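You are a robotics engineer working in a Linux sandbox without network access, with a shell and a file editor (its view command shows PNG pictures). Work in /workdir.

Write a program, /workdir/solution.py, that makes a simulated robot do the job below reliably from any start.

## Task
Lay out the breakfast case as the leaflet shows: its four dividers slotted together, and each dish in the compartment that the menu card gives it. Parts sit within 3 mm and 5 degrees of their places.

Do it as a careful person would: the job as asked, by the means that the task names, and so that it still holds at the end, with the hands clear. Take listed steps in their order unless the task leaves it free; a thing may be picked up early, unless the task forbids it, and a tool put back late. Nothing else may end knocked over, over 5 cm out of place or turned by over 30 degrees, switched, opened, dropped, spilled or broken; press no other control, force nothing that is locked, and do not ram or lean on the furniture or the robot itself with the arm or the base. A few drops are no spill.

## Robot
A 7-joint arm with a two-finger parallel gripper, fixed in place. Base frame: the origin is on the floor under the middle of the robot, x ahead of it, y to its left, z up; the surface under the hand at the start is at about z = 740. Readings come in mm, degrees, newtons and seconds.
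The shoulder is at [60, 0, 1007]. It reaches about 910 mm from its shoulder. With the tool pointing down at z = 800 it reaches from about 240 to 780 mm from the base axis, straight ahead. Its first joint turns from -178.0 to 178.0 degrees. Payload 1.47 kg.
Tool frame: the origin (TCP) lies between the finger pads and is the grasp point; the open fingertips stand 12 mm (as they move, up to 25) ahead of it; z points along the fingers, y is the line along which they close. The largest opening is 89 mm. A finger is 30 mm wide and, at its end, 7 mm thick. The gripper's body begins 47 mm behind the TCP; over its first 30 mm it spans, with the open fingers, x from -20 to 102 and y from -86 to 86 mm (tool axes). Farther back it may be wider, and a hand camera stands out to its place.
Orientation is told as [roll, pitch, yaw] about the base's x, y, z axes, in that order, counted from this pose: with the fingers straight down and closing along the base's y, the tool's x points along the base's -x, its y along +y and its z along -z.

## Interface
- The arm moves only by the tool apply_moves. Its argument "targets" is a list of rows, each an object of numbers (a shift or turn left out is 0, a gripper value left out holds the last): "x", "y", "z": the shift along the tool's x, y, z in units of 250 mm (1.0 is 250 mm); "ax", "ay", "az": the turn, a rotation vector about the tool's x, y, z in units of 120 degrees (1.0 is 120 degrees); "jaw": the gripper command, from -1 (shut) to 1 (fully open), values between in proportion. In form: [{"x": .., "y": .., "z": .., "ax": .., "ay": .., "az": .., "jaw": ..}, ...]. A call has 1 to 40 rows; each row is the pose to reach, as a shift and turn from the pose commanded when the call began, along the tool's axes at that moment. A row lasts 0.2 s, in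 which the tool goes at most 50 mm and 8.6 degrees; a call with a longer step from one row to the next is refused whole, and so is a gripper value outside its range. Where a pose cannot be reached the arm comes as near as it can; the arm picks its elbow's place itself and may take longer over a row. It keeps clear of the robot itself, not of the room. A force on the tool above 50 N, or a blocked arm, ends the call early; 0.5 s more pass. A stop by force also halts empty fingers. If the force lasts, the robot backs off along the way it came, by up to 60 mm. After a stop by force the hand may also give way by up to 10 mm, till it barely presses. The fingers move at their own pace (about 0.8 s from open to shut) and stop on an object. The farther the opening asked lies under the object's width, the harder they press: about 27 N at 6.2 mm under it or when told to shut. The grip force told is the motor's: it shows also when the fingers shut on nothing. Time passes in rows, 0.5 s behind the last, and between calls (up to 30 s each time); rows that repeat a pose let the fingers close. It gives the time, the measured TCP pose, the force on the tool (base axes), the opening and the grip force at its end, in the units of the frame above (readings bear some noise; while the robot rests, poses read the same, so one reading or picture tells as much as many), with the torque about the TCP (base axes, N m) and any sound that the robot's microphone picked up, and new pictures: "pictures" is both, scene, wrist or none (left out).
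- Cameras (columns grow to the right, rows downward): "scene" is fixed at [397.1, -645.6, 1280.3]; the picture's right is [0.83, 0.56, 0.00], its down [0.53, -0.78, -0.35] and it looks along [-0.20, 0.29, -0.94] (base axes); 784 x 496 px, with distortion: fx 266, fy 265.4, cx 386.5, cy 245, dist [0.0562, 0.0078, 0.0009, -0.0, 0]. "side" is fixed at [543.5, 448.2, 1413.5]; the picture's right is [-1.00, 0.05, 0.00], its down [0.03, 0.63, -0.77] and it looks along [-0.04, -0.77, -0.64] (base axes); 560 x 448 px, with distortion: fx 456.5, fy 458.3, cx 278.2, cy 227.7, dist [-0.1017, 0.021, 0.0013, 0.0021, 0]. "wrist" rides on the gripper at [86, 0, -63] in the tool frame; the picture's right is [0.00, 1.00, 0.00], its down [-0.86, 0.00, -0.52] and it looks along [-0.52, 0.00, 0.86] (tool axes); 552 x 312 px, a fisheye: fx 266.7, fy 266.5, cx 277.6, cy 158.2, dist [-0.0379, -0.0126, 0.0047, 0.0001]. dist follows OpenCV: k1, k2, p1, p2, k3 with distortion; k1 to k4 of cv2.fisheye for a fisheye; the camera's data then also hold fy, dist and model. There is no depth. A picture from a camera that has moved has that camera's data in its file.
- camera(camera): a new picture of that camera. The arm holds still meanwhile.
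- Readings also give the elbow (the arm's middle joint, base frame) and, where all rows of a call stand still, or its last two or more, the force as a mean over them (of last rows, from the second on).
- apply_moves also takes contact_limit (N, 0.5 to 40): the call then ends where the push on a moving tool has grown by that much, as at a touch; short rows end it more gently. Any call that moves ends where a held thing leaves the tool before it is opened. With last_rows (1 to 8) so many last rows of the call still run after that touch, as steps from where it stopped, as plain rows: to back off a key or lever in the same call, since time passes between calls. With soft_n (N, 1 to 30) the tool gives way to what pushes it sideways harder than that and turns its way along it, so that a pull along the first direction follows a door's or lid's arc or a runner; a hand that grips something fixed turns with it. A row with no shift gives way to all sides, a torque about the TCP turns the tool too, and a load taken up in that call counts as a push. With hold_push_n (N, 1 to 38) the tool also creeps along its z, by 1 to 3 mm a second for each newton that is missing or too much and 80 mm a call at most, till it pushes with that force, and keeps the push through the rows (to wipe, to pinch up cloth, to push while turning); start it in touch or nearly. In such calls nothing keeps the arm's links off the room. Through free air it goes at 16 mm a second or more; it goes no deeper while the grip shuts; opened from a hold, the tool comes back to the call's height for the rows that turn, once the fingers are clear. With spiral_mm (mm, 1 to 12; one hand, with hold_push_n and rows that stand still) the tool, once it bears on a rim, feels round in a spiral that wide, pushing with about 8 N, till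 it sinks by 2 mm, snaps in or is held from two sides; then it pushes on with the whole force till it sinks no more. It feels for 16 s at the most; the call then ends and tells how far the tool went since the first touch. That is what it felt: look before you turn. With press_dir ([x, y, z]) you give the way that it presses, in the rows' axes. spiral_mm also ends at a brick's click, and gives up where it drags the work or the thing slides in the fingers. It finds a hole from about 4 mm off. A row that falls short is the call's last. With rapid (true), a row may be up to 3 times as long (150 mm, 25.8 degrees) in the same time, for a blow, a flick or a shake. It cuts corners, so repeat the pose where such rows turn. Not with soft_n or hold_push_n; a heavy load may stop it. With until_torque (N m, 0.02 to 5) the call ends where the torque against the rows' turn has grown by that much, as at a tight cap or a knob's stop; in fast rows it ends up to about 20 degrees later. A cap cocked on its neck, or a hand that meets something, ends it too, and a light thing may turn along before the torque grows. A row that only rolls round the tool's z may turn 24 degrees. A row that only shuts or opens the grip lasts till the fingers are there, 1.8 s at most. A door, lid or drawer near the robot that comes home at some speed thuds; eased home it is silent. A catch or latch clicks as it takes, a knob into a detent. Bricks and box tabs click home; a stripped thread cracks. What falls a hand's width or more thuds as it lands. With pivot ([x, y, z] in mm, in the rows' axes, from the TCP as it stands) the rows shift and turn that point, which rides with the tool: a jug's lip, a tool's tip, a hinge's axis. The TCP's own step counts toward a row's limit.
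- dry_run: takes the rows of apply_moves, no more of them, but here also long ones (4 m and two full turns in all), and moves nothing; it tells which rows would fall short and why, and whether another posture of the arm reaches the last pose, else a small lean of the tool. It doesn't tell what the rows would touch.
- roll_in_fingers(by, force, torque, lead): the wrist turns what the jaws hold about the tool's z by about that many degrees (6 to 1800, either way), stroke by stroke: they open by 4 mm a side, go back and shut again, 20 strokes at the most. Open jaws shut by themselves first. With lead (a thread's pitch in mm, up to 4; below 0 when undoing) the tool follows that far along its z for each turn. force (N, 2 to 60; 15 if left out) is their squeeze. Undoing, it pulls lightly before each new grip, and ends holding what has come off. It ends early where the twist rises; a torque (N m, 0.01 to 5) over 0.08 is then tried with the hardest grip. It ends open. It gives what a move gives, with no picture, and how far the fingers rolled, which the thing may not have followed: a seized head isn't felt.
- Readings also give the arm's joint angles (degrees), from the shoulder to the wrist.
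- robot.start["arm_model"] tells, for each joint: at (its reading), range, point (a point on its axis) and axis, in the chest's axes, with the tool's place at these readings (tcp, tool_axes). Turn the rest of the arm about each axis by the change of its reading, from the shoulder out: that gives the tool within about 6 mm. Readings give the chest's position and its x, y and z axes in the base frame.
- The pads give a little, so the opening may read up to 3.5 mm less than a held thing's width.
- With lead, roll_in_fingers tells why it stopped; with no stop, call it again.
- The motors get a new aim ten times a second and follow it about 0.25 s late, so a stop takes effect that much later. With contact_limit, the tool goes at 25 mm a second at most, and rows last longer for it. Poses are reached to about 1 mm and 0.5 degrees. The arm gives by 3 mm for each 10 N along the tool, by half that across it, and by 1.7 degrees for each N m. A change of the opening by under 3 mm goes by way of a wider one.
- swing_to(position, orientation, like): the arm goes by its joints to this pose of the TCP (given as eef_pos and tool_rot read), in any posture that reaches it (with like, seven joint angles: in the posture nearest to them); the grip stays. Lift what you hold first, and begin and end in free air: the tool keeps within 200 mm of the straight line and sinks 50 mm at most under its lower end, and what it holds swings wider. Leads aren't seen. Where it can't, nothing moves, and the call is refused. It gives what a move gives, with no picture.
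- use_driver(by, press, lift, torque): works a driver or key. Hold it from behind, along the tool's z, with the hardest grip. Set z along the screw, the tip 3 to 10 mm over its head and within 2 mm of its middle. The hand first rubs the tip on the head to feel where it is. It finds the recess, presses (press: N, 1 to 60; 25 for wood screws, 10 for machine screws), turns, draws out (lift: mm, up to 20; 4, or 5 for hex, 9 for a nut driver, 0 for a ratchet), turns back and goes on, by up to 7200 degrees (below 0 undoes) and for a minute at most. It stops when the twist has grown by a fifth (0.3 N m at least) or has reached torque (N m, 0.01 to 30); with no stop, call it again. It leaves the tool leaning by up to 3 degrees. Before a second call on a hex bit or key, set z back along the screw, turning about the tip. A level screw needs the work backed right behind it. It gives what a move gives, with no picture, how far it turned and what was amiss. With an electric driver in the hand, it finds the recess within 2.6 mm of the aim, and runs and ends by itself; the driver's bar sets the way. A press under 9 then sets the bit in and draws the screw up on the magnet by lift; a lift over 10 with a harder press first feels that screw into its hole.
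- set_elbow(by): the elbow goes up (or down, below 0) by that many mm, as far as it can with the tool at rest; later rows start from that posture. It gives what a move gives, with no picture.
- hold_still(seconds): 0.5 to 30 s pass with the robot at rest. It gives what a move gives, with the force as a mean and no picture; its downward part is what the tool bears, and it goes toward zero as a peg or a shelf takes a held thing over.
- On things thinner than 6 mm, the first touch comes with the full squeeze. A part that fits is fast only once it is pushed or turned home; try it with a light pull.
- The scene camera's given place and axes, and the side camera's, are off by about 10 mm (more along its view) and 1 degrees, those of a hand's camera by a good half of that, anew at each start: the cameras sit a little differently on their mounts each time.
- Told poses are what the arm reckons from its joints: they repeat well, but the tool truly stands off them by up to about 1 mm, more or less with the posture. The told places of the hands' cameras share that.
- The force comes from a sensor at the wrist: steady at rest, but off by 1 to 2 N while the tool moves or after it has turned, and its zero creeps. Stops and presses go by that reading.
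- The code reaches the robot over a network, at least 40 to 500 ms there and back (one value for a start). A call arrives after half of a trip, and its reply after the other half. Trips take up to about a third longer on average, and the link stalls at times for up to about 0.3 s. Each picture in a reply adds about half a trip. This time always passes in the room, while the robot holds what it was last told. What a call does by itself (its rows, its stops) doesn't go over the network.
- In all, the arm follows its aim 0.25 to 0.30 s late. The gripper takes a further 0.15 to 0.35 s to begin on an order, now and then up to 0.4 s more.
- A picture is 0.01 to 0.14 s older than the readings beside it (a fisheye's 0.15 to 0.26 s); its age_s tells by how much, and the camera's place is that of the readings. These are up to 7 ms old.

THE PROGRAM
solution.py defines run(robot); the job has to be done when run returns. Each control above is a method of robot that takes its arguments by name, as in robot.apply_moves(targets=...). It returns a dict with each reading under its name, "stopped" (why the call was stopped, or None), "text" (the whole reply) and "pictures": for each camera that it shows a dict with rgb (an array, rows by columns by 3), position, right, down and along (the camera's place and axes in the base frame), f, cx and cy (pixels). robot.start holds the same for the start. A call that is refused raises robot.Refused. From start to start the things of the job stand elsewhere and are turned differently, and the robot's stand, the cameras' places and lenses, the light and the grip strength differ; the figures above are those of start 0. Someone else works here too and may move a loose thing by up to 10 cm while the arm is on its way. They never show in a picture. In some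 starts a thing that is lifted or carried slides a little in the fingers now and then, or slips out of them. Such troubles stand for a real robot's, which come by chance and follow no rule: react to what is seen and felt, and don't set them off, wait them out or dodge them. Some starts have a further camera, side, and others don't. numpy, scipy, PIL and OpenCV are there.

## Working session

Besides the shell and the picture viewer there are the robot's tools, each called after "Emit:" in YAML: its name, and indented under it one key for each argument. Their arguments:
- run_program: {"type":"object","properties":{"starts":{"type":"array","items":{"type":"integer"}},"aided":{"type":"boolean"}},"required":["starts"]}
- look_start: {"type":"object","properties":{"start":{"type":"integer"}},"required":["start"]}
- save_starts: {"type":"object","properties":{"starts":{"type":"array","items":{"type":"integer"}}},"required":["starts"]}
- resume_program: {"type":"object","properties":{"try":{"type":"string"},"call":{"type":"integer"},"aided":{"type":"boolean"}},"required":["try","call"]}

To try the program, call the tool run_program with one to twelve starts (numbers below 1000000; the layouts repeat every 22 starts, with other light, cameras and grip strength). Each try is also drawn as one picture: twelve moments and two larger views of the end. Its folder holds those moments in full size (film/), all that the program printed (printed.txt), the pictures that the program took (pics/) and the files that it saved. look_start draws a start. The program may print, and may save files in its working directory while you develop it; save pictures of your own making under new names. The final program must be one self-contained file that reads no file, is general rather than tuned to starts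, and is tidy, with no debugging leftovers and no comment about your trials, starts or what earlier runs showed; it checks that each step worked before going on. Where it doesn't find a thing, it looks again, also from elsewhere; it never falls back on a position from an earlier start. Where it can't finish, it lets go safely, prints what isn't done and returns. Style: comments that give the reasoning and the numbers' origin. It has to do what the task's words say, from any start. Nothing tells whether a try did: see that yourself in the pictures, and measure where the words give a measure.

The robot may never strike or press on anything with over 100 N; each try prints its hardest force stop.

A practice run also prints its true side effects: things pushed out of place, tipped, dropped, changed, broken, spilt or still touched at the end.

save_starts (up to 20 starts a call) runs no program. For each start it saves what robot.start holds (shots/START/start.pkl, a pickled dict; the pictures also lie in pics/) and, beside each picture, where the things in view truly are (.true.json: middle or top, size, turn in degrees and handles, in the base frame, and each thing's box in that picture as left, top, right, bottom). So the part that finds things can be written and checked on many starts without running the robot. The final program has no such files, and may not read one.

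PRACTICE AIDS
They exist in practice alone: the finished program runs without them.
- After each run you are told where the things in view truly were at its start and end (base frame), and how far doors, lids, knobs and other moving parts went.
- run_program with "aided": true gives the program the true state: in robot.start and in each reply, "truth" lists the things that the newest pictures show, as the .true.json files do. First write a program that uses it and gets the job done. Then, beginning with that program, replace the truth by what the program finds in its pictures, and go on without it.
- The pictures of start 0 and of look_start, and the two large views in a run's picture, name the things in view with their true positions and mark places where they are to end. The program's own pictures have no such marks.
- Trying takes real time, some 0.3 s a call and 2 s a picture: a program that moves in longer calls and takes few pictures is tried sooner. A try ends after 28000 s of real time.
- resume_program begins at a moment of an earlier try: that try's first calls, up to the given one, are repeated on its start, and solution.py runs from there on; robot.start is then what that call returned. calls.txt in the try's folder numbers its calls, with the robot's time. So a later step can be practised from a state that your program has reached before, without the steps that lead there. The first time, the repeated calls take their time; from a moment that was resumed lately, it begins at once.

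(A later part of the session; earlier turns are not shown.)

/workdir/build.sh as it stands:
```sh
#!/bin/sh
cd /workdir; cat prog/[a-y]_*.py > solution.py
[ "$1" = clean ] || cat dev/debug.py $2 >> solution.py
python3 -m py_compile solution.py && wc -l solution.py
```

```bash
cd /workdir && sed -n 1,330p prog/d_job.py
```

```text
# ---------------------------------------------------------------------------------------------
# The job.

# Rings of views as azimuths, radius, height and pitch: first the table, then the boards behind
# it. The second survey fills the gaps of the first and reaches farther round.
SURVEYS = ((((45, 10, -25, -60), 480, 1100, 28), ((-50, -15, 20), 520, 1050, 55)),
           (((62, 28, -8, -42, -78), 400, 1020, 22), ((-68, -32, 2, 38), 620, 1050, 40)))
# The leaflet's order: the long dividers, the short ones across them, then the dishes from the
# back row to the front and from right to left. A seat is a divider's pose in the case's frame.
SEATS = {"back long divider": ("red", shift(0, CELL[1] / 2, 6)),
         "front long divider": ("red", shift(0, -CELL[1] / 2, 6)),
         "right short divider": ("black", shift(CELL[0] / 2, 0, 6) @ turn(z=90)),
         "left short divider": ("black", shift(-CELL[0] / 2, 0, 6) @ turn(z=90))}
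DISH_ORDER = (2, 1, 0, 5, 4, 3, 8, 7, 6)
TRIES = 7
TOLERANCE = 2.5                   # the task's 3 mm, less the camera's error
DISH_OPENING = 70.0               # 9 mm of play on either side of a dish on the table
CELL_OPENING = 59.0               # just free of a dish, as its neighbours stand close
DIVIDER_OPENING = 20.0
WIDE_OPENING = 40.0               # 7 mm of play on either side of a divider that lies flat
BOTH_WAYS = np.array([turn(), turn(z=180)])


def pinch(x, z, opening, pitch=0.0):
    """The tool pose that has the middle between the fingertips at this point of a part."""
    return shift(x, 0, z) @ turn(y=-pitch) @ DOWN @ shift(z=-fingertip(opening))


def all_round(pose, step):
    """Level poses at this place, turned all round from the way that the pose leans."""
    return frame(place(pose)) @ np.array([turn(z=heading(pose[:3, 2]) + yaw) for yaw in range(0, 360, step)])


def dish_grips(dish, pitch):
    """Grips all round a dish's rim. The tips stay above the dividers, which end 19 below it."""
    depth = min(14, (16.5 - 15 * np.sin(np.radians(pitch))) / np.cos(np.radians(pitch)))
    return all_round(dish, 6) @ pinch(0, DISH[2] / 2, DISH[0], pitch) @ shift(z=depth)


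def rolled(divider, roll):
    """A divider tilted in the holder's wide slot, about a line 9 mm under its middle."""
    return divider @ shift(z=-9) @ turn(x=roll) @ shift(z=9)


def divider_grip(divider, colour, roll, pitch):
    """A grip on a divider, and the divider's pose in that grip.

    It lies off the middle, so that the camera sees the end; a black one is held where the fingers
    fit between the red ones. The lowest corner of the open fingers stays 1.5 mm above the holder.
    """
    height = -3.5 + np.sin(np.radians([pitch, abs(roll)])) @ [15, DIVIDER_OPENING / 2 + 7]
    hold = pinch(25 if colour == "red" else 12, height, DIVIDER[colour][1], pitch)
    return rolled(divider, roll) @ hold, inv(hold)


# Grips across a divider that lies flat: the tips go down to what it lies on, or 4 mm under it.
EDGE_HOLDS = np.concatenate([BOTH_WAYS @ pinch(x, -7, DIVIDER["red"][2]) for x in (0, -15, 15, -55, 55, -80, 80)])


def awkwardness(grips, opening, obstacles):
    """A cost for tool poses: it grows steeply as the hand has less than 12 mm of room."""
    costs, within = np.full(len(grips), np.inf), reachable(grips) & (tilt(grips @ DOWN) < 68)
    if within.any():
        room = clearance(grips[within], hand(opening), obstacles)
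        costs[within] = np.maximum(12 - room, 0) ** 2 + (coordinates(grips[within])[3] / 50) ** 2
    return costs


def cheapest(plans, limit=np.inf):
    """The best of these plans, each a tuple that begins with its cost."""
    cost, *plan = min(plans, key=lambda plan: plan[0], default=[np.inf])
    if cost >= limit:
        raise Trouble("the hand cannot get there")
    return plan


class Bench:
    """Knows where things are, and takes the hand from one to another."""

    def __init__(self, robot):
        self.arm = Arm(robot)
        self.views, self.surveys = [], 0
        self.things = {}                                          # name: (pose, size)
        self.case = self.holder = None
        self.menu = []
        self.filled = dict(SLOTS)                                 # what is in the holder
        self.ground = []                                          # places known to be on the table

    def obstacles(self, *but):
        return [thing for name, thing in self.things.items() if name not in but]

    def boards(self):
        return [self.things[name] for name in ("leaflet", "menu card") if name in self.things]

    def travel(self, goal):
        """Up, across and down to the goal.

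        The way bends where a board is in it, and the hand is levelled meanwhile if the wrist needs it.
        """
        self.arm.rise()
        ends, points = [self.arm.pose, overhead(goal)], np.vstack([hand(self.arm.opening), self.arm.load])
        levelled = [overhead(pose_at(*coordinates(end)[:4])) for end in ends]

        def room(poses):
            return min(25, clearance(poses, points, self.boards()).min()) - 100 * np.sum(~reachable(poses))

        step = 30 if self.arm.holds() else 45
        across = max((np.concatenate([way(*leg, step, bow) for leg in zip(stops, stops[1:])])
                      for stops in (ends, [ends[0], *levelled, ends[1]]) for bow in (0, 40, 80, 140)), key=room)
        self.arm.follow([*across, ends[1], *way(ends[1], goal, 20)])

    def hover(self, grip, opening):
        """Goes over a grip. The fingers open only once they are clear of everything."""
        self.arm.rise()
        self.arm.opening = opening
        self.travel(overhead(grip))
        self.arm.raise_elbow()

    def put(self, goal, opening):
        """Lowers the held part to a touch and lets go of it."""
        self.travel(shift(z=35) @ goal)
        self.arm.feel(shift(z=-12) @ goal, 3, 3)
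        self.arm.release(opening)

    def let_go(self):
        """Puts a held part back where it was taken, and lifts the hand clear."""
        if self.arm.holds():
            try:
                self.put(*self.arm.origin)
            except Trouble:
                with suppress(Trouble):
                    self.arm.feel(at_height(self.arm.pose, TABLE), 3, 4)
                self.arm.release(self.arm.origin[1])
        self.arm.rise()

    def survey(self):
        self.arm.rise()
        self.arm.set_fingers(WIDEST)
        self.views = []
        for angles, radius, z, pitch in SURVEYS[self.surveys % len(SURVEYS)]:
            for angle in angles:
                station = pose_at(angle, radius, z, pitch=pitch)
                if self.surveys:
                    self.travel(station)
                else:
                    self.arm.swing(station)
                self.views.append(self.arm.look())
        self.surveys += 1

    def look_round(self, spot):
        """Views of a spot from four sides, each from as far out as the boards allow."""
        views, opening = [], self.arm.opening if self.arm.holds() else WIDEST
        for twist in np.array([135, 45, -45, -135]) * (1 if coordinates(self.arm.pose)[3] > 0 else -1):
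            for out in (70, 30, -10, -50):
                station = overhead(shift(*spot[:2, 3], 930) @ turn(z=azimuth(spot) - twist) @ shift(out) @ DOWN)
                if reachable(station) and clearance(station, hand(WIDEST), self.boards()) > 20:
                    self.hover(station, opening)
                    views.append(self.arm.look())
                    break
        if len(views) < 2:
            raise Trouble("the camera cannot get there")
        return views

    def seek(self, name, seeds, probes, spread, least):
        """Finds a thing on the free table in the last survey, or else in a new one."""
        def best(seeds):
            room = clearance(seeds, MIDDLE, self.obstacles(name, *FOOD))
            return find(self.views, seeds[room > 15], probes, spread)

        for again in range(len(SURVEYS)):
            if again:
                self.survey()
            # Coarse seeds may lock on to a part of the thing, so finer ones follow round the best.
            pose, score = best(best(seeds)[0] @ seeds_around([0, 0], 110, 10, 0, range(-12, 13, 6)))
            if score > least:
                return pose
        raise Trouble(f"the {name} was not found")

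    def find_case(self):
        """Finds it, then looks from close by, along each side that the wrist can turn to."""
        seeds = seeds_around([450, -50], 520, 20, TABLE + CASE[2] / 2, range(0, 180, 15))
        case = self.seek("case", seeds, CASE_PROBES, [10, 10, 0, 0, 0, 7], .55)
        sides = sorted((case @ turn(z=yaw) for yaw in range(0, 360, 90)),
                       key=lambda side: coordinates(side @ DOWN)[3])
        close = []
        for side, offset in itertools.product(sides, ((25, 45, 160), (25, -35, 110))):
            station = side @ shift(*offset) @ DOWN
            if reachable(station):
                self.hover(station, WIDEST)
                close.append(self.arm.look())
        mount, case, agreement = calibrate(self.views + close, case)
        if agreement < .45:
            raise Trouble("the camera could not be calibrated on the case")
        self.arm.mount = mount
        self.views = [View(view.picture, view.tool, view.opening, mount) for view in self.views]
        # The case's front is the long side that faces the robot; its y points to the back.
        self.note_case(case if case[:3, 1] @ (place(case) - SHOULDER) > 0 else case @ turn(z=180))

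    def note_case(self, case):
        self.case = case
        self.things["case"] = case @ shift(z=2), CASE + [0, 0, 4]     # up to the dividers' tops

    def follow_case(self, *views):
        """Keeps the case's pose up to date: it stands loose, and the arm's error varies with its posture."""
        before = self.case
        case, agreement = fit(views, before, CASE_EDGES, [3, 3, 0, 0, 0, 1.5], (4, 3, 2))
        view = views[-1]
        _, at, out = view.outline(inv(view.camera) @ case, case_rim(0, 42))
        # In its place, a quarter or more of the rim agrees, and its outer edge has a contrast of .8.
        if agreement < .22 or view.contrast(at[None] - 2 * out, at[None] + 2 * out).mean() < .68:
            views = self.look_round(before)
            self.travel(view.tool)
            seeds = before @ seeds_around([0, 0], 130, 7, 0, range(-40, 41, 5))
            case, _ = find(views, seeds, CASE_PROBES, [4, 4, 0, 0, 0, 2])
            case, _ = fit(views, case, case_rim(0, 42), [8, 8, 0, 0, 0, 3], (16, 10, 6, 4))
            case, agreement = fit(views, case, CASE_EDGES, [3, 3, 0, 0, 0, 1.5], (3, 2))
            if agreement < .22:
                raise Trouble("the case was not found again")
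        self.note_case(case)
        if apart(case, before) > 6:
            raise Trouble("the case has been moved")

    def note_holder(self, holder):
        self.holder = holder
        self.things["holder"] = holder @ shift(z=9), np.array([209.0, 200, 34])     # with its dividers

    def find_board(self, name, probes, size, spacing):
        seeds = seeds_around([450, -150], 700, spacing, TABLE, range(0, 360, 15))
        seeds = seeds[np.sum(seeds[:, :2, 1] * unit(place(seeds)[:, :2]), 1) > .5]      # facing the robot
        board = self.seek(name, seeds, probes, [spacing / 2, spacing / 2, 0, 0, 0, 7], .6)
        self.things[name] = board_block(board, *size)
        return board

    def take_stock(self, _):
        # The wrist may start wound up: bring it back on its own side before swinging freely.
        angle, radius, z, twist, _, _ = coordinates(self.arm.pose)
        if abs(twist) > 120:
            self.arm.swing(pose_at(angle, radius, z, 120 * np.sign(self.arm.reading["joint angles"][6])))
        self.survey()
        self.find_case()
        self.find_board("leaflet", LEAFLET_PROBES, LEAFLET, 24)
        seeds = seeds_around([450, 100], 620, 18, TABLE + HOLDER[2] / 2, range(0, 360, 15))
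        self.note_holder(self.seek("holder", seeds, holder_probes(self.filled), [9, 9, 0, 0, 0, 7], .65))
        self.menu, worst = read_menu(self.views, self.find_board("menu card", CARD_PROBES, CARD, 16))
        if worst < .1:
            raise Trouble("the menu card could not be read")
        seeds = seeds_around([350, -100], 620, 12, TABLE + DISH[2] / 2)
        for colour in FOOD:
            self.things[colour] = self.seek(f"{colour} dish", seeds, dish_probes(colour), [5, 5, 0, 0, 0, 0], .6), DISH
        places = [place(self.things[name][0]) for name in ("case", "holder", *FOOD)]
        self.ground = np.vstack([np.linspace(a, b, 5) for a, b in itertools.combinations(places, 2)])


class Dividers:
    """Takes the dividers from the holder to their seats."""

    def __init__(self, bench):
        self.bench, self.arm = bench, bench.arm
        self.seated = []

    def in_slot(self, slot):
        return self.bench.holder @ shift(0, slot, DIVIDER["red"][2] / 2)

    def spot(self, views, colour, near):
        """A divider that stands in the holder near this pose, and how well it shows."""
        seeds = stepped(near, grid(range(-30, 31, 5), range(-24, 25, 3), [0], [0], [0], [-3, 0, 3]))
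        return find(views, seeds, divider_probes(colour), [2, 1, 0, 0, 0, 1])

    def plans(self, divider, colour, seat):
        """The least awkward ends to have under the camera, for each lean that the reach may need."""
        dividers, seats = divider @ BOTH_WAYS, seat @ BOTH_WAYS
        for pitch, roll in grid([10, 20, 30], range(-24, 25, 4)):
            grips, _ = divider_grip(dividers, colour, roll, pitch)
            goals, _ = divider_grip(self.bench.case @ seats, colour, 0, pitch)
            takes = awkwardness(shift(z=25) @ grips, DIVIDER_OPENING, self.bench.obstacles("holder"))
            puts = awkwardness(shift(z=45) @ goals, DIVIDER_OPENING, self.bench.obstacles("case"))
            yield (takes.min() + puts.min() + pitch + 4 * abs(roll),
                   dividers[takes.argmin()], seats[puts.argmin()], roll, pitch)

    def close_on(self, colour, grip, held, width, short=3):
        """Goes to a grip, or to a touch that is at most so far short of it, and shuts the fingers."""
        if self.arm.feel(grip, 5, 4) and apart(self.arm.pose, grip) > short:
            raise Trouble("the fingers met something")
        self.arm.grip(width, apply(held, grid(np.linspace(-.5, .5, 5), [0], [-.5]) * DIVIDER[colour]))

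    def take(self, colour, seat):
        """Draws the nearest divider of this colour. Gives its pose in the hand, and its seat."""
        slot, divider = cheapest((reach(self.in_slot(slot)), slot, self.in_slot(slot))
                                 for slot, kind in self.bench.filled.items() if kind == colour)
        for _ in range(TRIES):
            aim, seat, roll, pitch = cheapest(self.plans(divider, colour, seat))
            self.bench.hover(divider_grip(aim, colour, roll, pitch)[0], DIVIDER_OPENING)
            view = self.arm.look()
            divider, score = self.spot([view], colour, aim)
            if score < .4:
                raise Trouble("it was not seen in the holder")
            divider, _ = trace([view], divider, top_edges(DIVIDER[colour]), [3, 2, 0, 0, 0, 1])
            if apart(divider, aim) < 7:
                break
        else:
            raise Trouble("its place in the holder stays unclear")
        grip, held = divider_grip(divider, colour, roll, pitch)
        self.arm.go(shift(z=24) @ grip, 20)
        self.close_on(colour, grip, held, DIVIDER[colour][1])
        del self.bench.filled[slot]
        self.arm.go(shift(z=24) @ grip, 8)
        return held, seat

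    def lower(self, home, above, asides, short):
        """Lowers the held divider to less than short above home; it tries aside if it catches."""
        for aside in ((0, 0), *asides):
            goal = shift(*home[:2, :2] @ aside) @ home
            self.arm.go(shift(z=above) @ goal, 15)
            self.arm.feel(shift(z=-5) @ goal, 5, 2)
            if self.arm.pose[2, 3] - goal[2, 3] < short:
                self.arm.release(DIVIDER_OPENING)
                return
        raise Trouble("it did not go into its slot")

    def slot_in(self, colour, held, seat):
        # From here the divider's end shows against the table, in one picture with the case's rim.
        self.bench.travel(self.bench.case @ seat @ shift(30, 0, 55) @ inv(held))
        view = self.arm.look()
        self.bench.follow_case(view)
        divider, _ = trace([view], view.tool @ held, top_edges(DIVIDER[colour]), [1, .5, 0, 0, 0, .3])
        # The guides begin 22 above the seat; a divider that is 7 into them slides home once free.
        self.lower(self.bench.case @ seat @ inv(divider) @ view.tool, 31,
                   [(0, 1.2), (0, -1.2), (1.2, 0), (-1.2, 0)], 15)

    def press_home(self, seat):
```

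```bash
cd /workdir && sed -n 330,760p prog/d_job.py
```

```text
    def press_home(self, seat):
        """Presses lightly on the divider's middle with shut fingers; gives how high it stands."""
        touches = self.bench.case @ seat @ BOTH_WAYS @ pinch(0, DIVIDER["red"][2] / 2, 0)
        touch, = cheapest(zip(awkwardness(touches, 0, self.bench.boards()), touches))
        self.bench.hover(touch, 0)
        self.arm.go(shift(z=28) @ touch, 15)
        self.arm.feel(shift(z=-6) @ touch, 5, 3)
        return self.arm.pose[2, 3] - touch[2, 3]

    def lay(self, again, colour, seat):
        if not (again and self.recover(colour, seat)):
            self.slot_in(colour, *self.take(colour, seat))
        if abs(self.press_home(seat)) > TOLERANCE:
            raise Trouble("it does not sit on the case's floor")
        self.seated.append((colour, seat))

    # A divider that has fallen ---------------------------------------------------------------

    def bars(self):
        """The case's walls and the dividers whose places are known, as boxes."""
        case = self.bench.case
        bars = [(case @ shift(*side * (CASE - WALL) / 2), np.where(side, WALL, CASE)) for side in circle(1, 0, 4).round()]
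        bars += [(case @ seat, DIVIDER[colour]) for colour, seat in self.seated]
        return bars + [(self.in_slot(slot), DIVIDER[colour]) for slot, colour in self.bench.filled.items()]

    def solids(self):
        table = shift(z=TABLE - 100), np.array([3000.0, 3000, 200])
        floor = self.bench.case @ shift(z=(FLOOR - CASE[2]) / 2), np.array([*CASE[:2], FLOOR])
        return [table, floor, (self.bench.holder, HOLDER), *self.bars(), *self.bench.obstacles("case", "holder")]

    def count(self):
        """Finds the holder again and sees which of its slots are filled."""
        views = self.bench.look_round(self.bench.holder)
        seeds = self.bench.holder @ seeds_around([0, 0], 120, 10, 0, range(-40, 41, 8))
        holder, score = find(views, seeds, holder_probes(self.bench.filled), [4, 4, 0, 0, 0, 3])
        if score < .5:
            raise Trouble("the holder was not found again")
        self.bench.note_holder(trace(views, holder, HOLDER_EDGES, [3, 2, 0, 0, 0, 1.5])[0])
        self.bench.filled = {}
        for slot, colour in itertools.product(SLOTS, DIVIDER):
            divider, score = self.spot(views, colour, self.in_slot(slot))
            if score > .65:
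                divider, _ = settle_divider(views, divider, colour)
                offset = step_between(self.in_slot(slot), divider)
                if abs(divider[2, 2]) > .85 and abs(divider[2, 0]) < .04 and norm(offset[1:3]) < 6:
                    self.bench.filled[slot] = colour

    def pinches(self, divider, colour):
        """Grips on a divider's faces from its top edge, with its pose in each and the opening.

        A flat one swings up about its bottom edge as they shut. That takes an end with room under
        it, and fingers that reach right across it, or it is pushed away.
        """
        _, thick, height = DIVIDER[colour]
        for swing in (0, -18, 18, -35, 35):
            points = [*grid([-72, 72], [-11]), *grid([-55, -10, 10, 55] if abs(swing) < 30 else [], [-2.5])]
            holds = np.concatenate([BOTH_WAYS @ pinch(x, z, thick) for x, z in points])
            grips = divider @ shift(z=-height / 2) @ turn(x=swing) @ shift(z=height / 2) @ holds
            opening = 24 + .6 * abs(swing)
            for cost, grip, hold in zip(awkwardness(grips, opening, self.solids()), grips, holds):
                approach = np.array([at_height(grip @ shift(z=-35), z) for z in (grip[2, 3], CRUISE)])
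                if cost < 90 and reachable(approach).all() and self.best_slot(hold)[0] < np.inf:
                    yield cost + (abs(hold[0, 3]) + abs(swing) + tilt(grip @ DOWN)) / 8, grip, hold, opening

    def best_slot(self, hold):
        """The tool pose that stands a divider in an empty slot of the holder, after its cost.

        Held by an end, it goes in 10 mm off the middle, so that the fingers pass beside the holder.
        """
        options = grid(SLOTS.keys() - self.bench.filled.keys(), [0, -7, 7, -14, 14], [0, 180])
        homes = np.array([rolled(self.in_slot(slot), roll) @ turn(z=yaw) @ shift(hold[0, 3] / 7) @ hold
                          for slot, roll, yaw in options])
        costs = awkwardness(shift(z=35) @ homes, DIVIDER_OPENING, self.bench.boards()) + 4 * abs(options[:, 1])
        return costs.min(), homes[costs.argmin()]

    def put_away(self, colour, grip, hold, opening):
        """Pinches a stray divider and stands it in the holder, which squares it up."""
        before, (_, home) = grip @ shift(z=-35), self.best_slot(hold)
        self.bench.hover(before, opening)
        self.arm.go(shift(z=30) @ before, 20)
        if self.arm.feel(before, 5, 5):
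            raise Trouble("the fingers met something")
        self.close_on(colour, grip, inv(hold), DIVIDER[colour][1])
        # It may hang askew: a touch on the holder beside the slot tells how low it has to go.
        beside = min((shift(*aside * self.bench.holder[:3, 1]) @ home for aside in (-12, 12)), key=reach)
        self.bench.hover(beside, self.arm.opening)
        self.arm.go(shift(z=35) @ beside, 15)
        self.arm.feel(shift(z=-5) @ beside, 3, 3)
        self.lower(at_height(home, self.arm.pose[2, 3] - FLOOR), 14, [(0, 2), (0, -2), (0, 4), (0, -4)], 3)

    def edge_costs(self, flat):
        costs = awkwardness(shift(z=15) @ flat @ EDGE_HOLDS, WIDE_OPENING, self.solids())
        costs[~reachable(shift(z=42) @ flat @ EDGE_HOLDS) | (costs > 140)] = np.inf
        return costs + abs(EDGE_HOLDS[:, 0, 3]) / 4

    def prop_up(self, flat, face, colour):
        """Grips a flat divider by its edges and lays it across a corner of the case's rim.

        Its top edge then faces the corner, from where the hand can come in low. If the wrist
        cannot turn that far at once, it goes by way of a corner that allows a grip either way round.
        """
        _, thick, height = DIVIDER[colour]
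        plans = []
        for side, skew in itertools.product(grid([-1, 1], [-1, 1]), (0, -15, 15, -30, 30)):
            corner = (self.bench.case @ shift(*side * (CASE[:2] / 2 - 26), (CASE[2] + thick) / 2)
                      @ turn(z=heading(side) - heading(face[2]) + skew))
            costs = self.edge_costs(corner) + abs(skew) / 3
            costs += min((plan[0] for plan in self.pinches(corner @ inv(face), colour)),
                         default=300 + costs.reshape(-1, 2).min(0).sum())
            plans += [(cost, hold, corner) for cost, hold in zip(costs + self.edge_costs(flat), EDGE_HOLDS)]
        hold, corner = cheapest(plans)
        self.bench.hover(flat @ hold, WIDE_OPENING)
        self.arm.go(shift(z=42) @ flat @ hold, 20)
        self.close_on(colour, flat @ hold, inv(face @ hold), height, 9)
        self.bench.put(corner @ hold, WIDE_OPENING)

    def slide_free(self, flat, colour):
        """Draws a flat divider to where it can be gripped, with the shut fingers on top of it."""
        length, thick, height = DIVIDER[colour]
        outline = rectangle(length - 6, height - 6, thick, 20).points
        slide, = cheapest((self.edge_costs(flat @ shift(*slide)).min() + norm(slide), flat[:3, :3] @ slide)
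                          for slide in grid(range(-75, 76, 25), range(-66, 67, 22), [0])
                          if clearance(flat @ frame(np.linspace(0, slide, 8)[1:]), outline, self.solids()).min() > 0)
        # A pitched hand bears on the corner of its fingertips, 15 mm from their middle.
        touches = np.concatenate([all_round(flat, 30) @ pinch(0, thick / 2, 0, pitch) @ shift(min(pitch, 15))
                                  for pitch in (0, 20, 40)])
        costs = sum(awkwardness(shift(*end + 35 * UP) @ touches, 0, self.solids()) for end in (0, slide))
        touch, = cheapest(zip(costs + tilt(touches @ DOWN), touches))
        self.bench.hover(touch, 0)
        self.arm.go(shift(z=35) @ touch, 20)
        self.arm.feel(shift(z=-6) @ touch, 3, 3)
        self.arm.go(shift(*slide - UP) @ self.arm.pose, 4)        # 1 mm deeper keeps up a push of 3 N

    def lift_flat(self, divider, colour):
        face = turn(x=-90 * np.sign(divider[2, 1]))               # from the divider to its upper face
        along, across = divider[:3, 0], unit(np.cross(UP, divider[:3, 0]))
        flat = frame(place(divider), np.column_stack([along, across, np.cross(along, across)]))
        if self.edge_costs(flat).min() < np.inf:
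            self.prop_up(flat, face, colour)
        else:
            self.slide_free(flat, colour)

    def recover(self, colour, seat):
        """Brings a lost divider back into the holder; True if it has fallen into its seat."""
        near = self.arm.pose
        self.count()
        elsewhere = [self.bench.case, self.bench.holder]
        for _ in range(TRIES):
            if len(self.bench.filled) + len(self.seated) >= len(SLOTS):
                return False
            seeds = seeds_around(place(near), 130, 9, TABLE + np.array([6, 20, 34]), range(0, 180, 5))
            divider, score = find_fallen_divider(self.bench.look_round(near), seeds, colour, self.bars())
            if score < .54:
                if not elsewhere:
                    break
                near = elsewhere.pop(0)
            elif min(apart(divider @ BOTH_WAYS @ shift(90), self.bench.case @ seat @ shift(90))) < 4 and tilt(divider) < 10:
                return True
            elif plans := list(self.pinches(divider, colour)):
                self.put_away(colour, *cheapest(plans))
                near = self.arm.pose
                self.count()
            else:
                self.lift_flat(divider, colour)
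                near = self.arm.pose
        raise Trouble("it could not be brought back into the holder")


class Dishes:
    """Takes the dishes from the table to their compartments."""

    def __init__(self, bench):
        self.bench, self.arm, self.things = bench, bench.arm, bench.things

    def cell(self, colour):
        row, column = divmod(self.bench.menu.index(colour), 3)
        return self.bench.case @ shift(*CELL * [column - 1, 1 - row], FLOOR + (DISH[2] - CASE[2]) / 2)

    def in_case(self, dish):
        return gap(place(at_height(dish, TABLE))[None], *self.things["case"])[0] < 10

    def surroundings(self, colour, dish):
        """How far the fingers open round a dish there, and what they have to keep off."""
        if self.in_case(dish):
            return CELL_OPENING, self.bench.obstacles(colour, "case")
        return DISH_OPENING, self.bench.obstacles(colour)

    def in_place(self, colour):
        return apart(self.things[colour][0], self.cell(colour)) < TOLERANCE

    def outline(self, views, dish):
        return trace(views, dish, RIM_EDGES if self.in_case(dish) else DISH_EDGES, [2, 2, 0, 0, 0, 0])

    def spot(self, views, colour, near, radius):
        """Notes where an upright dish stands, if it is within this radius."""
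        probes = dish_probes(colour)[:-1 if self.in_case(near) else None]
        dish, score = find(views, seeds_around(place(near), radius, 6, near[2, 3]), probes, [3, 3, 0, 0, 0, 0])
        dish, contrast = self.outline(views, dish)
        if min(score, contrast) < .5:
            raise Trouble("it is not where it was")
        self.things[colour] = dish, DISH
        return dish

    def best_grip(self, colour, dish, pitch):
        grips = dish_grips(dish, pitch)
        costs = awkwardness(grips, *self.surroundings(colour, dish))
        costs[~reachable(shift(z=CRUISE - grips[0, 2, 3]) @ grips)] = np.inf
        return costs.min(), grips[costs.argmin()]

    def plans(self, colour):
        """Grips for a dish. It is set down with the same pitch, which keeps it level."""
        for pitch in (0, 10, 20, 30, 40):
            cost, grip = self.best_grip(colour, self.things[colour][0], pitch)
            cost += self.best_grip(colour, self.cell(colour), pitch)[0]
            yield cost + pitch, grip
            if cost < 30:
                return

    def close_on(self, dish, width):
        held = inv(self.arm.pose) @ dish
        self.arm.grip(width, apply(held, circle(DISH[0] / 2, -DISH[2] / 2, 8)))
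        self.things.pop("unseen", None)
        return held

    def take(self, colour):
        """Grips a dish once it is seen to stand still; gives its pose in the hand."""
        for _ in range(TRIES):
            aim, (grip,) = self.things[colour][0], cheapest(self.plans(colour))
            self.bench.hover(grip, self.surroundings(colour, aim)[0])
            self.arm.go(shift(z=36) @ grip, 20)
            dish = self.spot([self.arm.look()], colour, aim, 130)
            if apart(dish, aim) > 8:
                continue
            grip = shift(*place(dish) - place(aim)) @ grip
            self.arm.go(shift(z=24) @ grip)
            if self.arm.feel(grip, 4, 5):
                # Something is under one of the fingers: the next grip keeps off both places.
                self.things["unseen"] = grip @ shift(z=10), np.array([50.0, 110, 20])
                continue
            seen, contrast = self.outline([self.arm.look()], dish)
            if contrast > .5 and apart(seen, dish) < 3.5:
                return self.close_on(frame(place(dish)) @ turn(z=heading(grip[:3, 0])), DISH[0])
        raise Trouble("it did not come between the fingers")

    def set_down(self, colour, held):
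        goal, = cheapest([self.best_grip(colour, self.cell(colour), coordinates(self.arm.pose)[5])])
        self.bench.travel(overhead(goal))
        view = self.arm.look()
        self.bench.follow_case(view)
        held = inv(view.tool) @ trace([view], view.tool @ held, DISH_EDGES, [.7, .3, 2.5, 0, .7, 0])[0]
        foot = shift(z=-DISH[2] / 2)
        goal = shift(*place(self.cell(colour) @ foot) - place(goal @ held @ foot)) @ goal
        self.arm.go(at_height(goal, CRUISE - 5))
        self.arm.go(shift(z=34) @ goal, 15)
        if not self.arm.feel(shift(z=-8) @ goal, 3, 3) or self.arm.pose[2, 3] - goal[2, 3] > 8:
            raise Trouble("it did not reach the case's floor")
        self.arm.release(CELL_OPENING)

    def lay(self, again, colour):
        if again:
            self.recover(colour)
        if not self.in_place(colour):
            self.set_down(colour, self.take(colour))
            self.arm.go(shift(z=45) @ self.arm.pose, 15)
            view = self.arm.look()
            self.bench.follow_case(view)
            self.spot([view], colour, self.cell(colour), 12)
        if not self.in_place(colour):
            raise Trouble("it is off its place")

    def inspect(self):
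        """The dishes that are not in their places."""
        views = self.bench.look_round(self.bench.case)
        with suppress(Trouble):
            self.bench.follow_case(*views)
        astray = list(FOOD)
        for colour in FOOD:
            with suppress(Trouble):
                self.spot(views, colour, self.cell(colour), 12)
                if self.in_place(colour):
                    astray.remove(colour)
        return astray

    # A dish that has fallen ------------------------------------------------------------------

    def look_for(self, views, colour, near, radius):
        """The likeliest pose of a lost dish, and its score; the other dishes are noted anew."""
        spots = seeds_around(place(near), radius, 10, TABLE + np.array([23, 33, 55, 72]))
        for other in FOOD.keys() - {colour}:
            if apart(self.things[other][0], near) < radius:
                with suppress(Trouble):
                    self.spot(views, other, self.things[other][0], 60)
            spots = spots[apart(spots, self.things[other][0]) > 40]
        sights = [np.linspace(place(spots), place(view.camera), 10, axis=1) for view in views]
        hidden = np.sum(clearance(np.eye(4), np.array(sights), self.bench.boards()) < 15, 0)
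        return find_fallen_dish(views, spots[hidden <= max(1, hidden.min())], colour)

    def find_again(self, colour, near):
        """Looks round the place, and follows the dish till it lies still."""
        for _ in range(2 * TRIES):
            views = self.bench.look_round(near)
            dish, score = self.look_for(views, colour, near, 250)
            if score < .48:
                self.bench.survey()
                dish, _ = self.look_for(self.bench.views, colour, near, 500)
            elif tilt(dish) < 10 and apart(at_height(near, dish[2, 3]), dish) < 80 or apart(dish, near) < 3:
                self.things[colour] = dish, DISH
                return views, dish
            near = dish
        raise Trouble("it was not found at rest")

    def free_places(self, colour):
        """Places on the table at an easy reach, the roomiest first."""
        spots = frame(np.unique((self.bench.ground / 25).round() * [25, 25, 0], axis=0) + (TABLE + DISH[2] / 2) * UP)
        room = clearance(spots, MIDDLE, self.bench.obstacles(colour))
        order = np.argsort(abs(reach(spots) - 520) / 6 - np.minimum(room, 90))
        return spots[order[room[order] > 40][:12]]

    def turnings(self, colour, dish):
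        """Grips on a fallen dish, each with its opening, a later pitch and the dish's tilt then.

        The camera and the wrist keep clear of the table from -20 to 60 degrees of pitch. A dish
        let go within 22 degrees of upright settles on its foot (it tips at 45); one that is
        upside down, or hemmed in, is first laid on its side on the free table.
        """
        widest, obstacles = self.surroundings(colour, dish)
        lowest = TABLE + 1.5 + self.in_case(dish) * (FLOOR + DIVIDER["red"][2])
        for pitch, opening in grid(range(-20, 61, 10), {widest, CELL_OPENING}):
            grips = (all_round(dish @ shift(z=4), 20 if tilt(dish) > 165 else 90 if tilt(dish) > 75 else 180)
                     @ pinch(0, 0, DISH[0], pitch) @ shift(z=12))
            raised = max(0, lowest - apply(grips[0], hand(DISH[0]))[:, 2].min())
            grips = shift(z=raised) @ grips
            for cost, grip in zip(awkwardness(grips, opening, obstacles), grips):
                for later in range(-20, 61, 5) if cost < 150 else ():
                    lean = tilt(pose_at(0, 0, 0, pitch=later) @ inv(grip) @ dish)
                    outcome = lean ** 2 / 4 if lean < 22 else 300 + (lean - LYING) ** 2
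                    effort = (abs(pitch - 10) + abs(later - 10)) / 2 + 3 * raised ** 2 + 4 * (widest - opening)
                    yield cost + outcome + effort, grip, opening, later, lean

    def resting_place(self, colour, dish, grip, pitch, lean):
        """Where the hand can let go of a dish so that it stands, or can be stood up next."""
        held = inv(grip) @ dish
        for spot in self.free_places(colour):
            goals = np.array([pose_at(azimuth(spot), 0, 0, twist, pitch=pitch) for twist in range(-120, 121, 20)])
            goals = frame(place(spot) + 4 * UP - place(goals @ held)) @ goals
            costs = awkwardness(goals, DISH_OPENING, self.bench.obstacles(colour))
            for goal in goals[[k for k in np.argsort(costs) if costs[k] < 40]]:
                lying = all_round(goal @ held, 360)[0] @ turn(y=LYING)
                if reachable(way(overhead(grip), at_height(goal, CRUISE), 30)).all() and (
                        lean < 22 or any(plan[0] < 200 for plan in self.turnings(colour, lying))):
                    return goal
        return None

    def turn_up(self, colour, dish):
        """Picks up a fallen dish and sets it down more upright; gives where."""
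        for _, grip, opening, *ending in sorted(self.turnings(colour, dish), key=lambda plan: plan[0])[:12]:
            goal = self.resting_place(colour, dish, grip, *ending)
            if goal is not None:
                break
        else:
            raise Trouble("the hand cannot get at it")
        self.bench.hover(grip, opening)
        self.arm.go(shift(z=50) @ grip, 20)
        if self.arm.feel(grip, 4, 5) and apart(self.arm.pose, grip) > 4:
            raise Trouble("the fingers met something")
        by_its_ends = abs(grip[:3, 1] @ dish[:3, 2]) > .7
        held = self.close_on(dish, DISH[2] if by_its_ends else DISH[0] - 1.5)      # narrower under the rim
        self.bench.put(goal, DISH_OPENING)
        return goal @ held

    def recover(self, colour):
        """Finds a lost dish and stands it on its foot."""
        near = self.arm.pose
        for _ in range(TRIES):
            views, dish = self.find_again(colour, near)
            if tilt(dish) < 10:
                base = min((0, FLOOR, HOLDER[2], FLOOR + DIVIDER["red"][2], DISH[2], FLOOR + DISH[2]),
                           key=lambda base: abs(TABLE + base + DISH[2] / 2 - dish[2, 3]))
                self.spot(views, colour, at_height(dish, TABLE + base + DISH[2] / 2), 12)
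                return
            near = self.turn_up(colour, dish)
        raise Trouble("it could not be stood up")


def attempt(bench, name, step, *arguments, again=False):
    """Tries a step until it has worked; True if it has."""
    for _ in range(TRIES):
        try:
            step(again, *arguments)
            return True
        except Trouble as trouble:
            print(f"{name}: {trouble}")
            with suppress(Trouble):
                bench.let_go()
            again = True
    return False


def lay_out(bench):
    """Does the job as far as it can be done; gives the names of the parts that are not in place."""
    if not attempt(bench, "first look", bench.take_stock):
        return [*SEATS, "dishes"]
    dividers, dishes = Dividers(bench), Dishes(bench)
    for done, (name, seat) in enumerate(SEATS.items()):
        if not attempt(bench, name, dividers.lay, *seat):
            return [*list(SEATS)[done:], "dishes"]
    bench.things["holder"] = bench.holder, HOLDER
    for colour in (bench.menu[cell] for cell in DISH_ORDER):
        attempt(bench, f"{colour} dish", dishes.lay, colour)
    return [f"{colour} dish" for colour in dishes.inspect()
            if not attempt(bench, f"{colour} dish", dishes.lay, colour, again=True)]


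def run(robot):
    bench = Bench(robot)
    try:
        undone = lay_out(bench)
    except Trouble as trouble:
        undone = [f"the last check ({trouble})"]
    with suppress(Trouble):
        bench.let_go()
    print("Not done: " + ", ".join(undone) if undone else "The breakfast case is laid out.")
```

```bash
cd /workdir && ./build.sh && cat dev/debug.py && cat dev/u.py && cat dev/lg.sh && ls runs | tail -20
```

```text
1617 solution.py


# ===== development only =====
import pickle as _pk, traceback as _tb, time as _tm
np.set_printoptions(suppress=True, linewidth=200)
_f = open('out.txt', 'w'); _LOG = []; _S = {'truth': [], 'all': {}, 'n': 0}
def _p(*a): print(*a, file=_f, flush=True)
class _Proxy:
    def __init__(s, r): s._r = r; s.start = r.start; s.Refused = r.Refused
    def __getattr__(s, name):
        def call(**kw):
            try: r = getattr(s._r, name)(**kw)
            except s.Refused as e: _p('  REFUSED', name, str(e)[:150]); raise
            _S['n'] += 1
            if r.get('pictures'): _S['truth'] = r.get('truth', []); _S['pic'] = _S['n']
            _LOG.append((_S['n'], name, {k: v for k, v in kw.items() if k != 'targets'}, r))
            snd = [l for l in r['text'].split('\n') if 'sound' in l or 'heard' in l]
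            if r['stopped'] or snd or 'contact_limit' in kw or 'out of reach' in r['text']:
                _p('  #%d t%.0f' % (_S['n'], r['t']), r['eef_pos'], 'F', r['wrist_force'], 'M', r['moment'], 'w', r['gripper_width'], (r['stopped'] or '')[:50], snd or '', 'OUTOFREACH' if 'out of reach' in r['text'] else '')
            return r
        return call
def _err(pose, kinds=('dish', 'divider', 'case', 'holder')):
    c = [o for o in _S['truth'] if o['name'].endswith(kinds)]
    if not c: return ''
    o = min(c, key=lambda o: norm(np.array(o['centre']) - place(pose)))
    d = pose[:3, :3].T @ (place(pose) - o['centre'])
    if norm(d) > 40: return ''
    return '%s err %s %s tilt %s' % (o['name'][:9], d.round(1), '' if 'dish' in o['name'] else round((heading(pose[:3, 0]) - o['yaw'] + 90) % 180 - 90, 1), o['tilt'])
def _wrapf(name):
    f = globals()[name]
    def g(*a, **k):
        if _S.get('in'): return f(*a, **k)
        _S['in'] = 1
        if 'fallen' in name: _S.setdefault('calls', []).append((name, _S['pic'], len(a[0]), a[1].astype(np.float32), *a[2:]))
        try: r = f(*a, **k)
        finally: _S['in'] = 0
        d = step_between(a[1], r[0]).round(1) if 'find' not in name else 't%.0f' % tilt(r[0])
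        _p('   ', name, '#%d' % _S.get('pic', 0), place(r[0]).round(), d, 'q%.2f' % r[1], _err(r[0], ('case',)) if name == 'fit' else _err(r[0], ('dish', 'divider', 'holder')))
        return r
    globals()[name] = g
for _n in ('find', 'trace', 'fit', 'find_fallen_dish', 'find_fallen_divider', 'settle_divider'): _wrapf(_n)
_rm = read_menu
def read_menu(*a):
    r = _rm(*a); _p('  menu', ' '.join(r[0]), '%.2f' % r[1]); return r
_ch = cheapest
def cheapest(plans, *a):
    plans = list(plans); c = min([p[0] for p in plans], default=np.inf)
    if c > 40: _p('    cost %.0f' % c)
    return _ch(plans, *a)
def _wrapm(cls, name):
    f = getattr(cls, name)
    def g(self, *a, **k):
        _p(name, *[x for x in a if isinstance(x, str)], '#%d cpu%.0f' % (_S['n'], _tm.process_time()), coordinates(self.arm.pose).round().astype(int).tolist())
        _S[cls.__name__] = self; b = _S['job'] = getattr(self, 'bench', self)
        if name in ('lay', 'recover'):
            st = {k: v for k, v in vars(b).items() if k not in ('arm', 'views')}
            _S.setdefault('states', {})[_S['n']] = _pk.dumps((st, {k: v for k, v in vars(self.arm).items() if k not in ('robot', 'reading')}, getattr(_S.get('Dividers'), 'seated', [])))
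        try: r = f(self, *a, **k)
        except Trouble as e:
            if not hasattr(e, 'told'): _p('  TROUBLE in', name, str(e)[:90]); e.told = 1
            raise
        if name == 'find_case': _p('  mount', step_between(CAMERA, self.arm.mount).round(2), _err(self.case, ('case',)))
        if isinstance(r, float): _p('  -> %.1f' % r)
        if name == 'count': _p('  filled', b.filled)
        if name == 'inspect': _p('  astray', r, [round(float(apart(b.things[c][0], self.cell(c))), 1) for c in FOOD])
        return r
    setattr(cls, name, g)
for _c in (Bench, Dividers, Dishes):
    for _n in 'put let_go survey look_round find_case take_stock take lower slot_in press_home lay count prop_up slide_free put_away recover set_down inspect turn_up'.split():
        if _n in vars(_c): _wrapm(_c, _n)
_run = run
def run(robot):
    try: _run(_Proxy(robot))
    except Exception: _p(_tb.format_exc()); print('EXC', _tb.format_exc()[-200:])
    finally:
        j = _S.get('job')
        _p('END t', _LOG[-1][3]['t'], 'calls', _S['n'], 'cpu', _tm.process_time())
        _pk.dump(dict(log=_LOG, mount=j.arm.mount, case=j.case, menu=j.menu, things=j.things, states=_S.get('states'), calls=_S.get('calls', [])), open('log.pkl', 'wb'))
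import sys,glob,os,time; sys.path[:0]=['/workdir','/workdir/dev']
exec(''.join(open(f).read() for f in sorted(glob.glob('/workdir/prog/[a-y]_*.py'))))
from dr import *
def mk(r,mount=CAMERA):
    pc=r['pictures']['wrist']
    ax=Rotation.from_matrix(np.column_stack([pc[k] for k in('right','down','along')])).as_matrix()
    return View(pc,frame(r['eef_pos'],ax@CAMERA[:3,:3].T),r['gripper_width'],mount)
def tp(o): return shift(*o['centre'])@turn(z=o['yaw'])
def wpx(v,pose,pts): return v.pixels(apply(inv(v.camera)@pose,pts))
def d6(a,b):
    d=inv(a)@b; return np.r_[place(d),Rotation.from_matrix(d[:3,:3]).as_rotvec(degrees=True)]
CAL=pickle.load(open('/workdir/dev/cal.pkl','rb'))
def nearest(r,name):
    c=[o for o in r['truth'] if o['name'].endswith(name)]
    return min(c,key=lambda o:norm(np.array(o['centre'])[:2]-r['eef_pos'][:2])) if c else None
def rep(tag,E,extra=''):
    E=np.array(E); print(tag,len(E),'mean',E.mean(0).round(2),'sd',E.std(0).round(2),'min',E.min(0).round(2),'max',E.max(0).round(2),extra)
rnd=np.random.default_rng(1)
_C={}
def LOG(run):
    if run not in _C: _C.clear(); _C[run]=pickle.load(open(glob.glob(f'/workdir/runs/{run}/log.pkl')[0],'rb'))
    return _C[run]
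def RD(run,n): return [r for k,_,_,r in LOG(run)['log'] if k==n][0]
def V(run,n): return mk(RD(run,n),LOG(run)['mount'])
def PN(run): return [k for k,_,_,r in LOG(run)['log'] if r.get('pictures')]
class Fake:
    Refused=KeyError
    def __init__(s,r): s.start=r
def state(R,n):
    L=LOG(R); k=max(x for x in L['states'] if x<=n); st,arm,seated=pickle.loads(L['states'][k])
    b=Bench(Fake(RD(R,k))); vars(b).update(st); vars(b.arm).update(arm)
    if isinstance(b.filled,list): b.filled={k:v for i,(k,v) in enumerate(SLOTS.items()) if i in b.filled}
    for c in FOOD: b.things[c]=b.things[c][0],DISH
    dv=Dividers(b); dv.seated=seated
    return b,dv,Dishes(b)
#!/bin/sh
# lg.sh run pattern nlines
grep -m1 -A$3 -e "$2" /workdir/runs/$1/out.txt | sed -E 's/ +/ /g; s/\[ /[/g; s/stopped in row ([0-9]+): the force.*by/STOP\1/; s/ cpu[0-9]+//; s/ M \[[^]]*\]//; s/\. / /g; s/\.\]/]/g' | cut -c1-150
016_start104
016_start105
016_start106
016_start107
016_start108
016_start109
016_start110
016_start111
017_start112
017_start113
017_start114
017_start115
017_start116
017_start117
018_start114
018_start115
018_start117
018_start123
018_start127
018_start128
```

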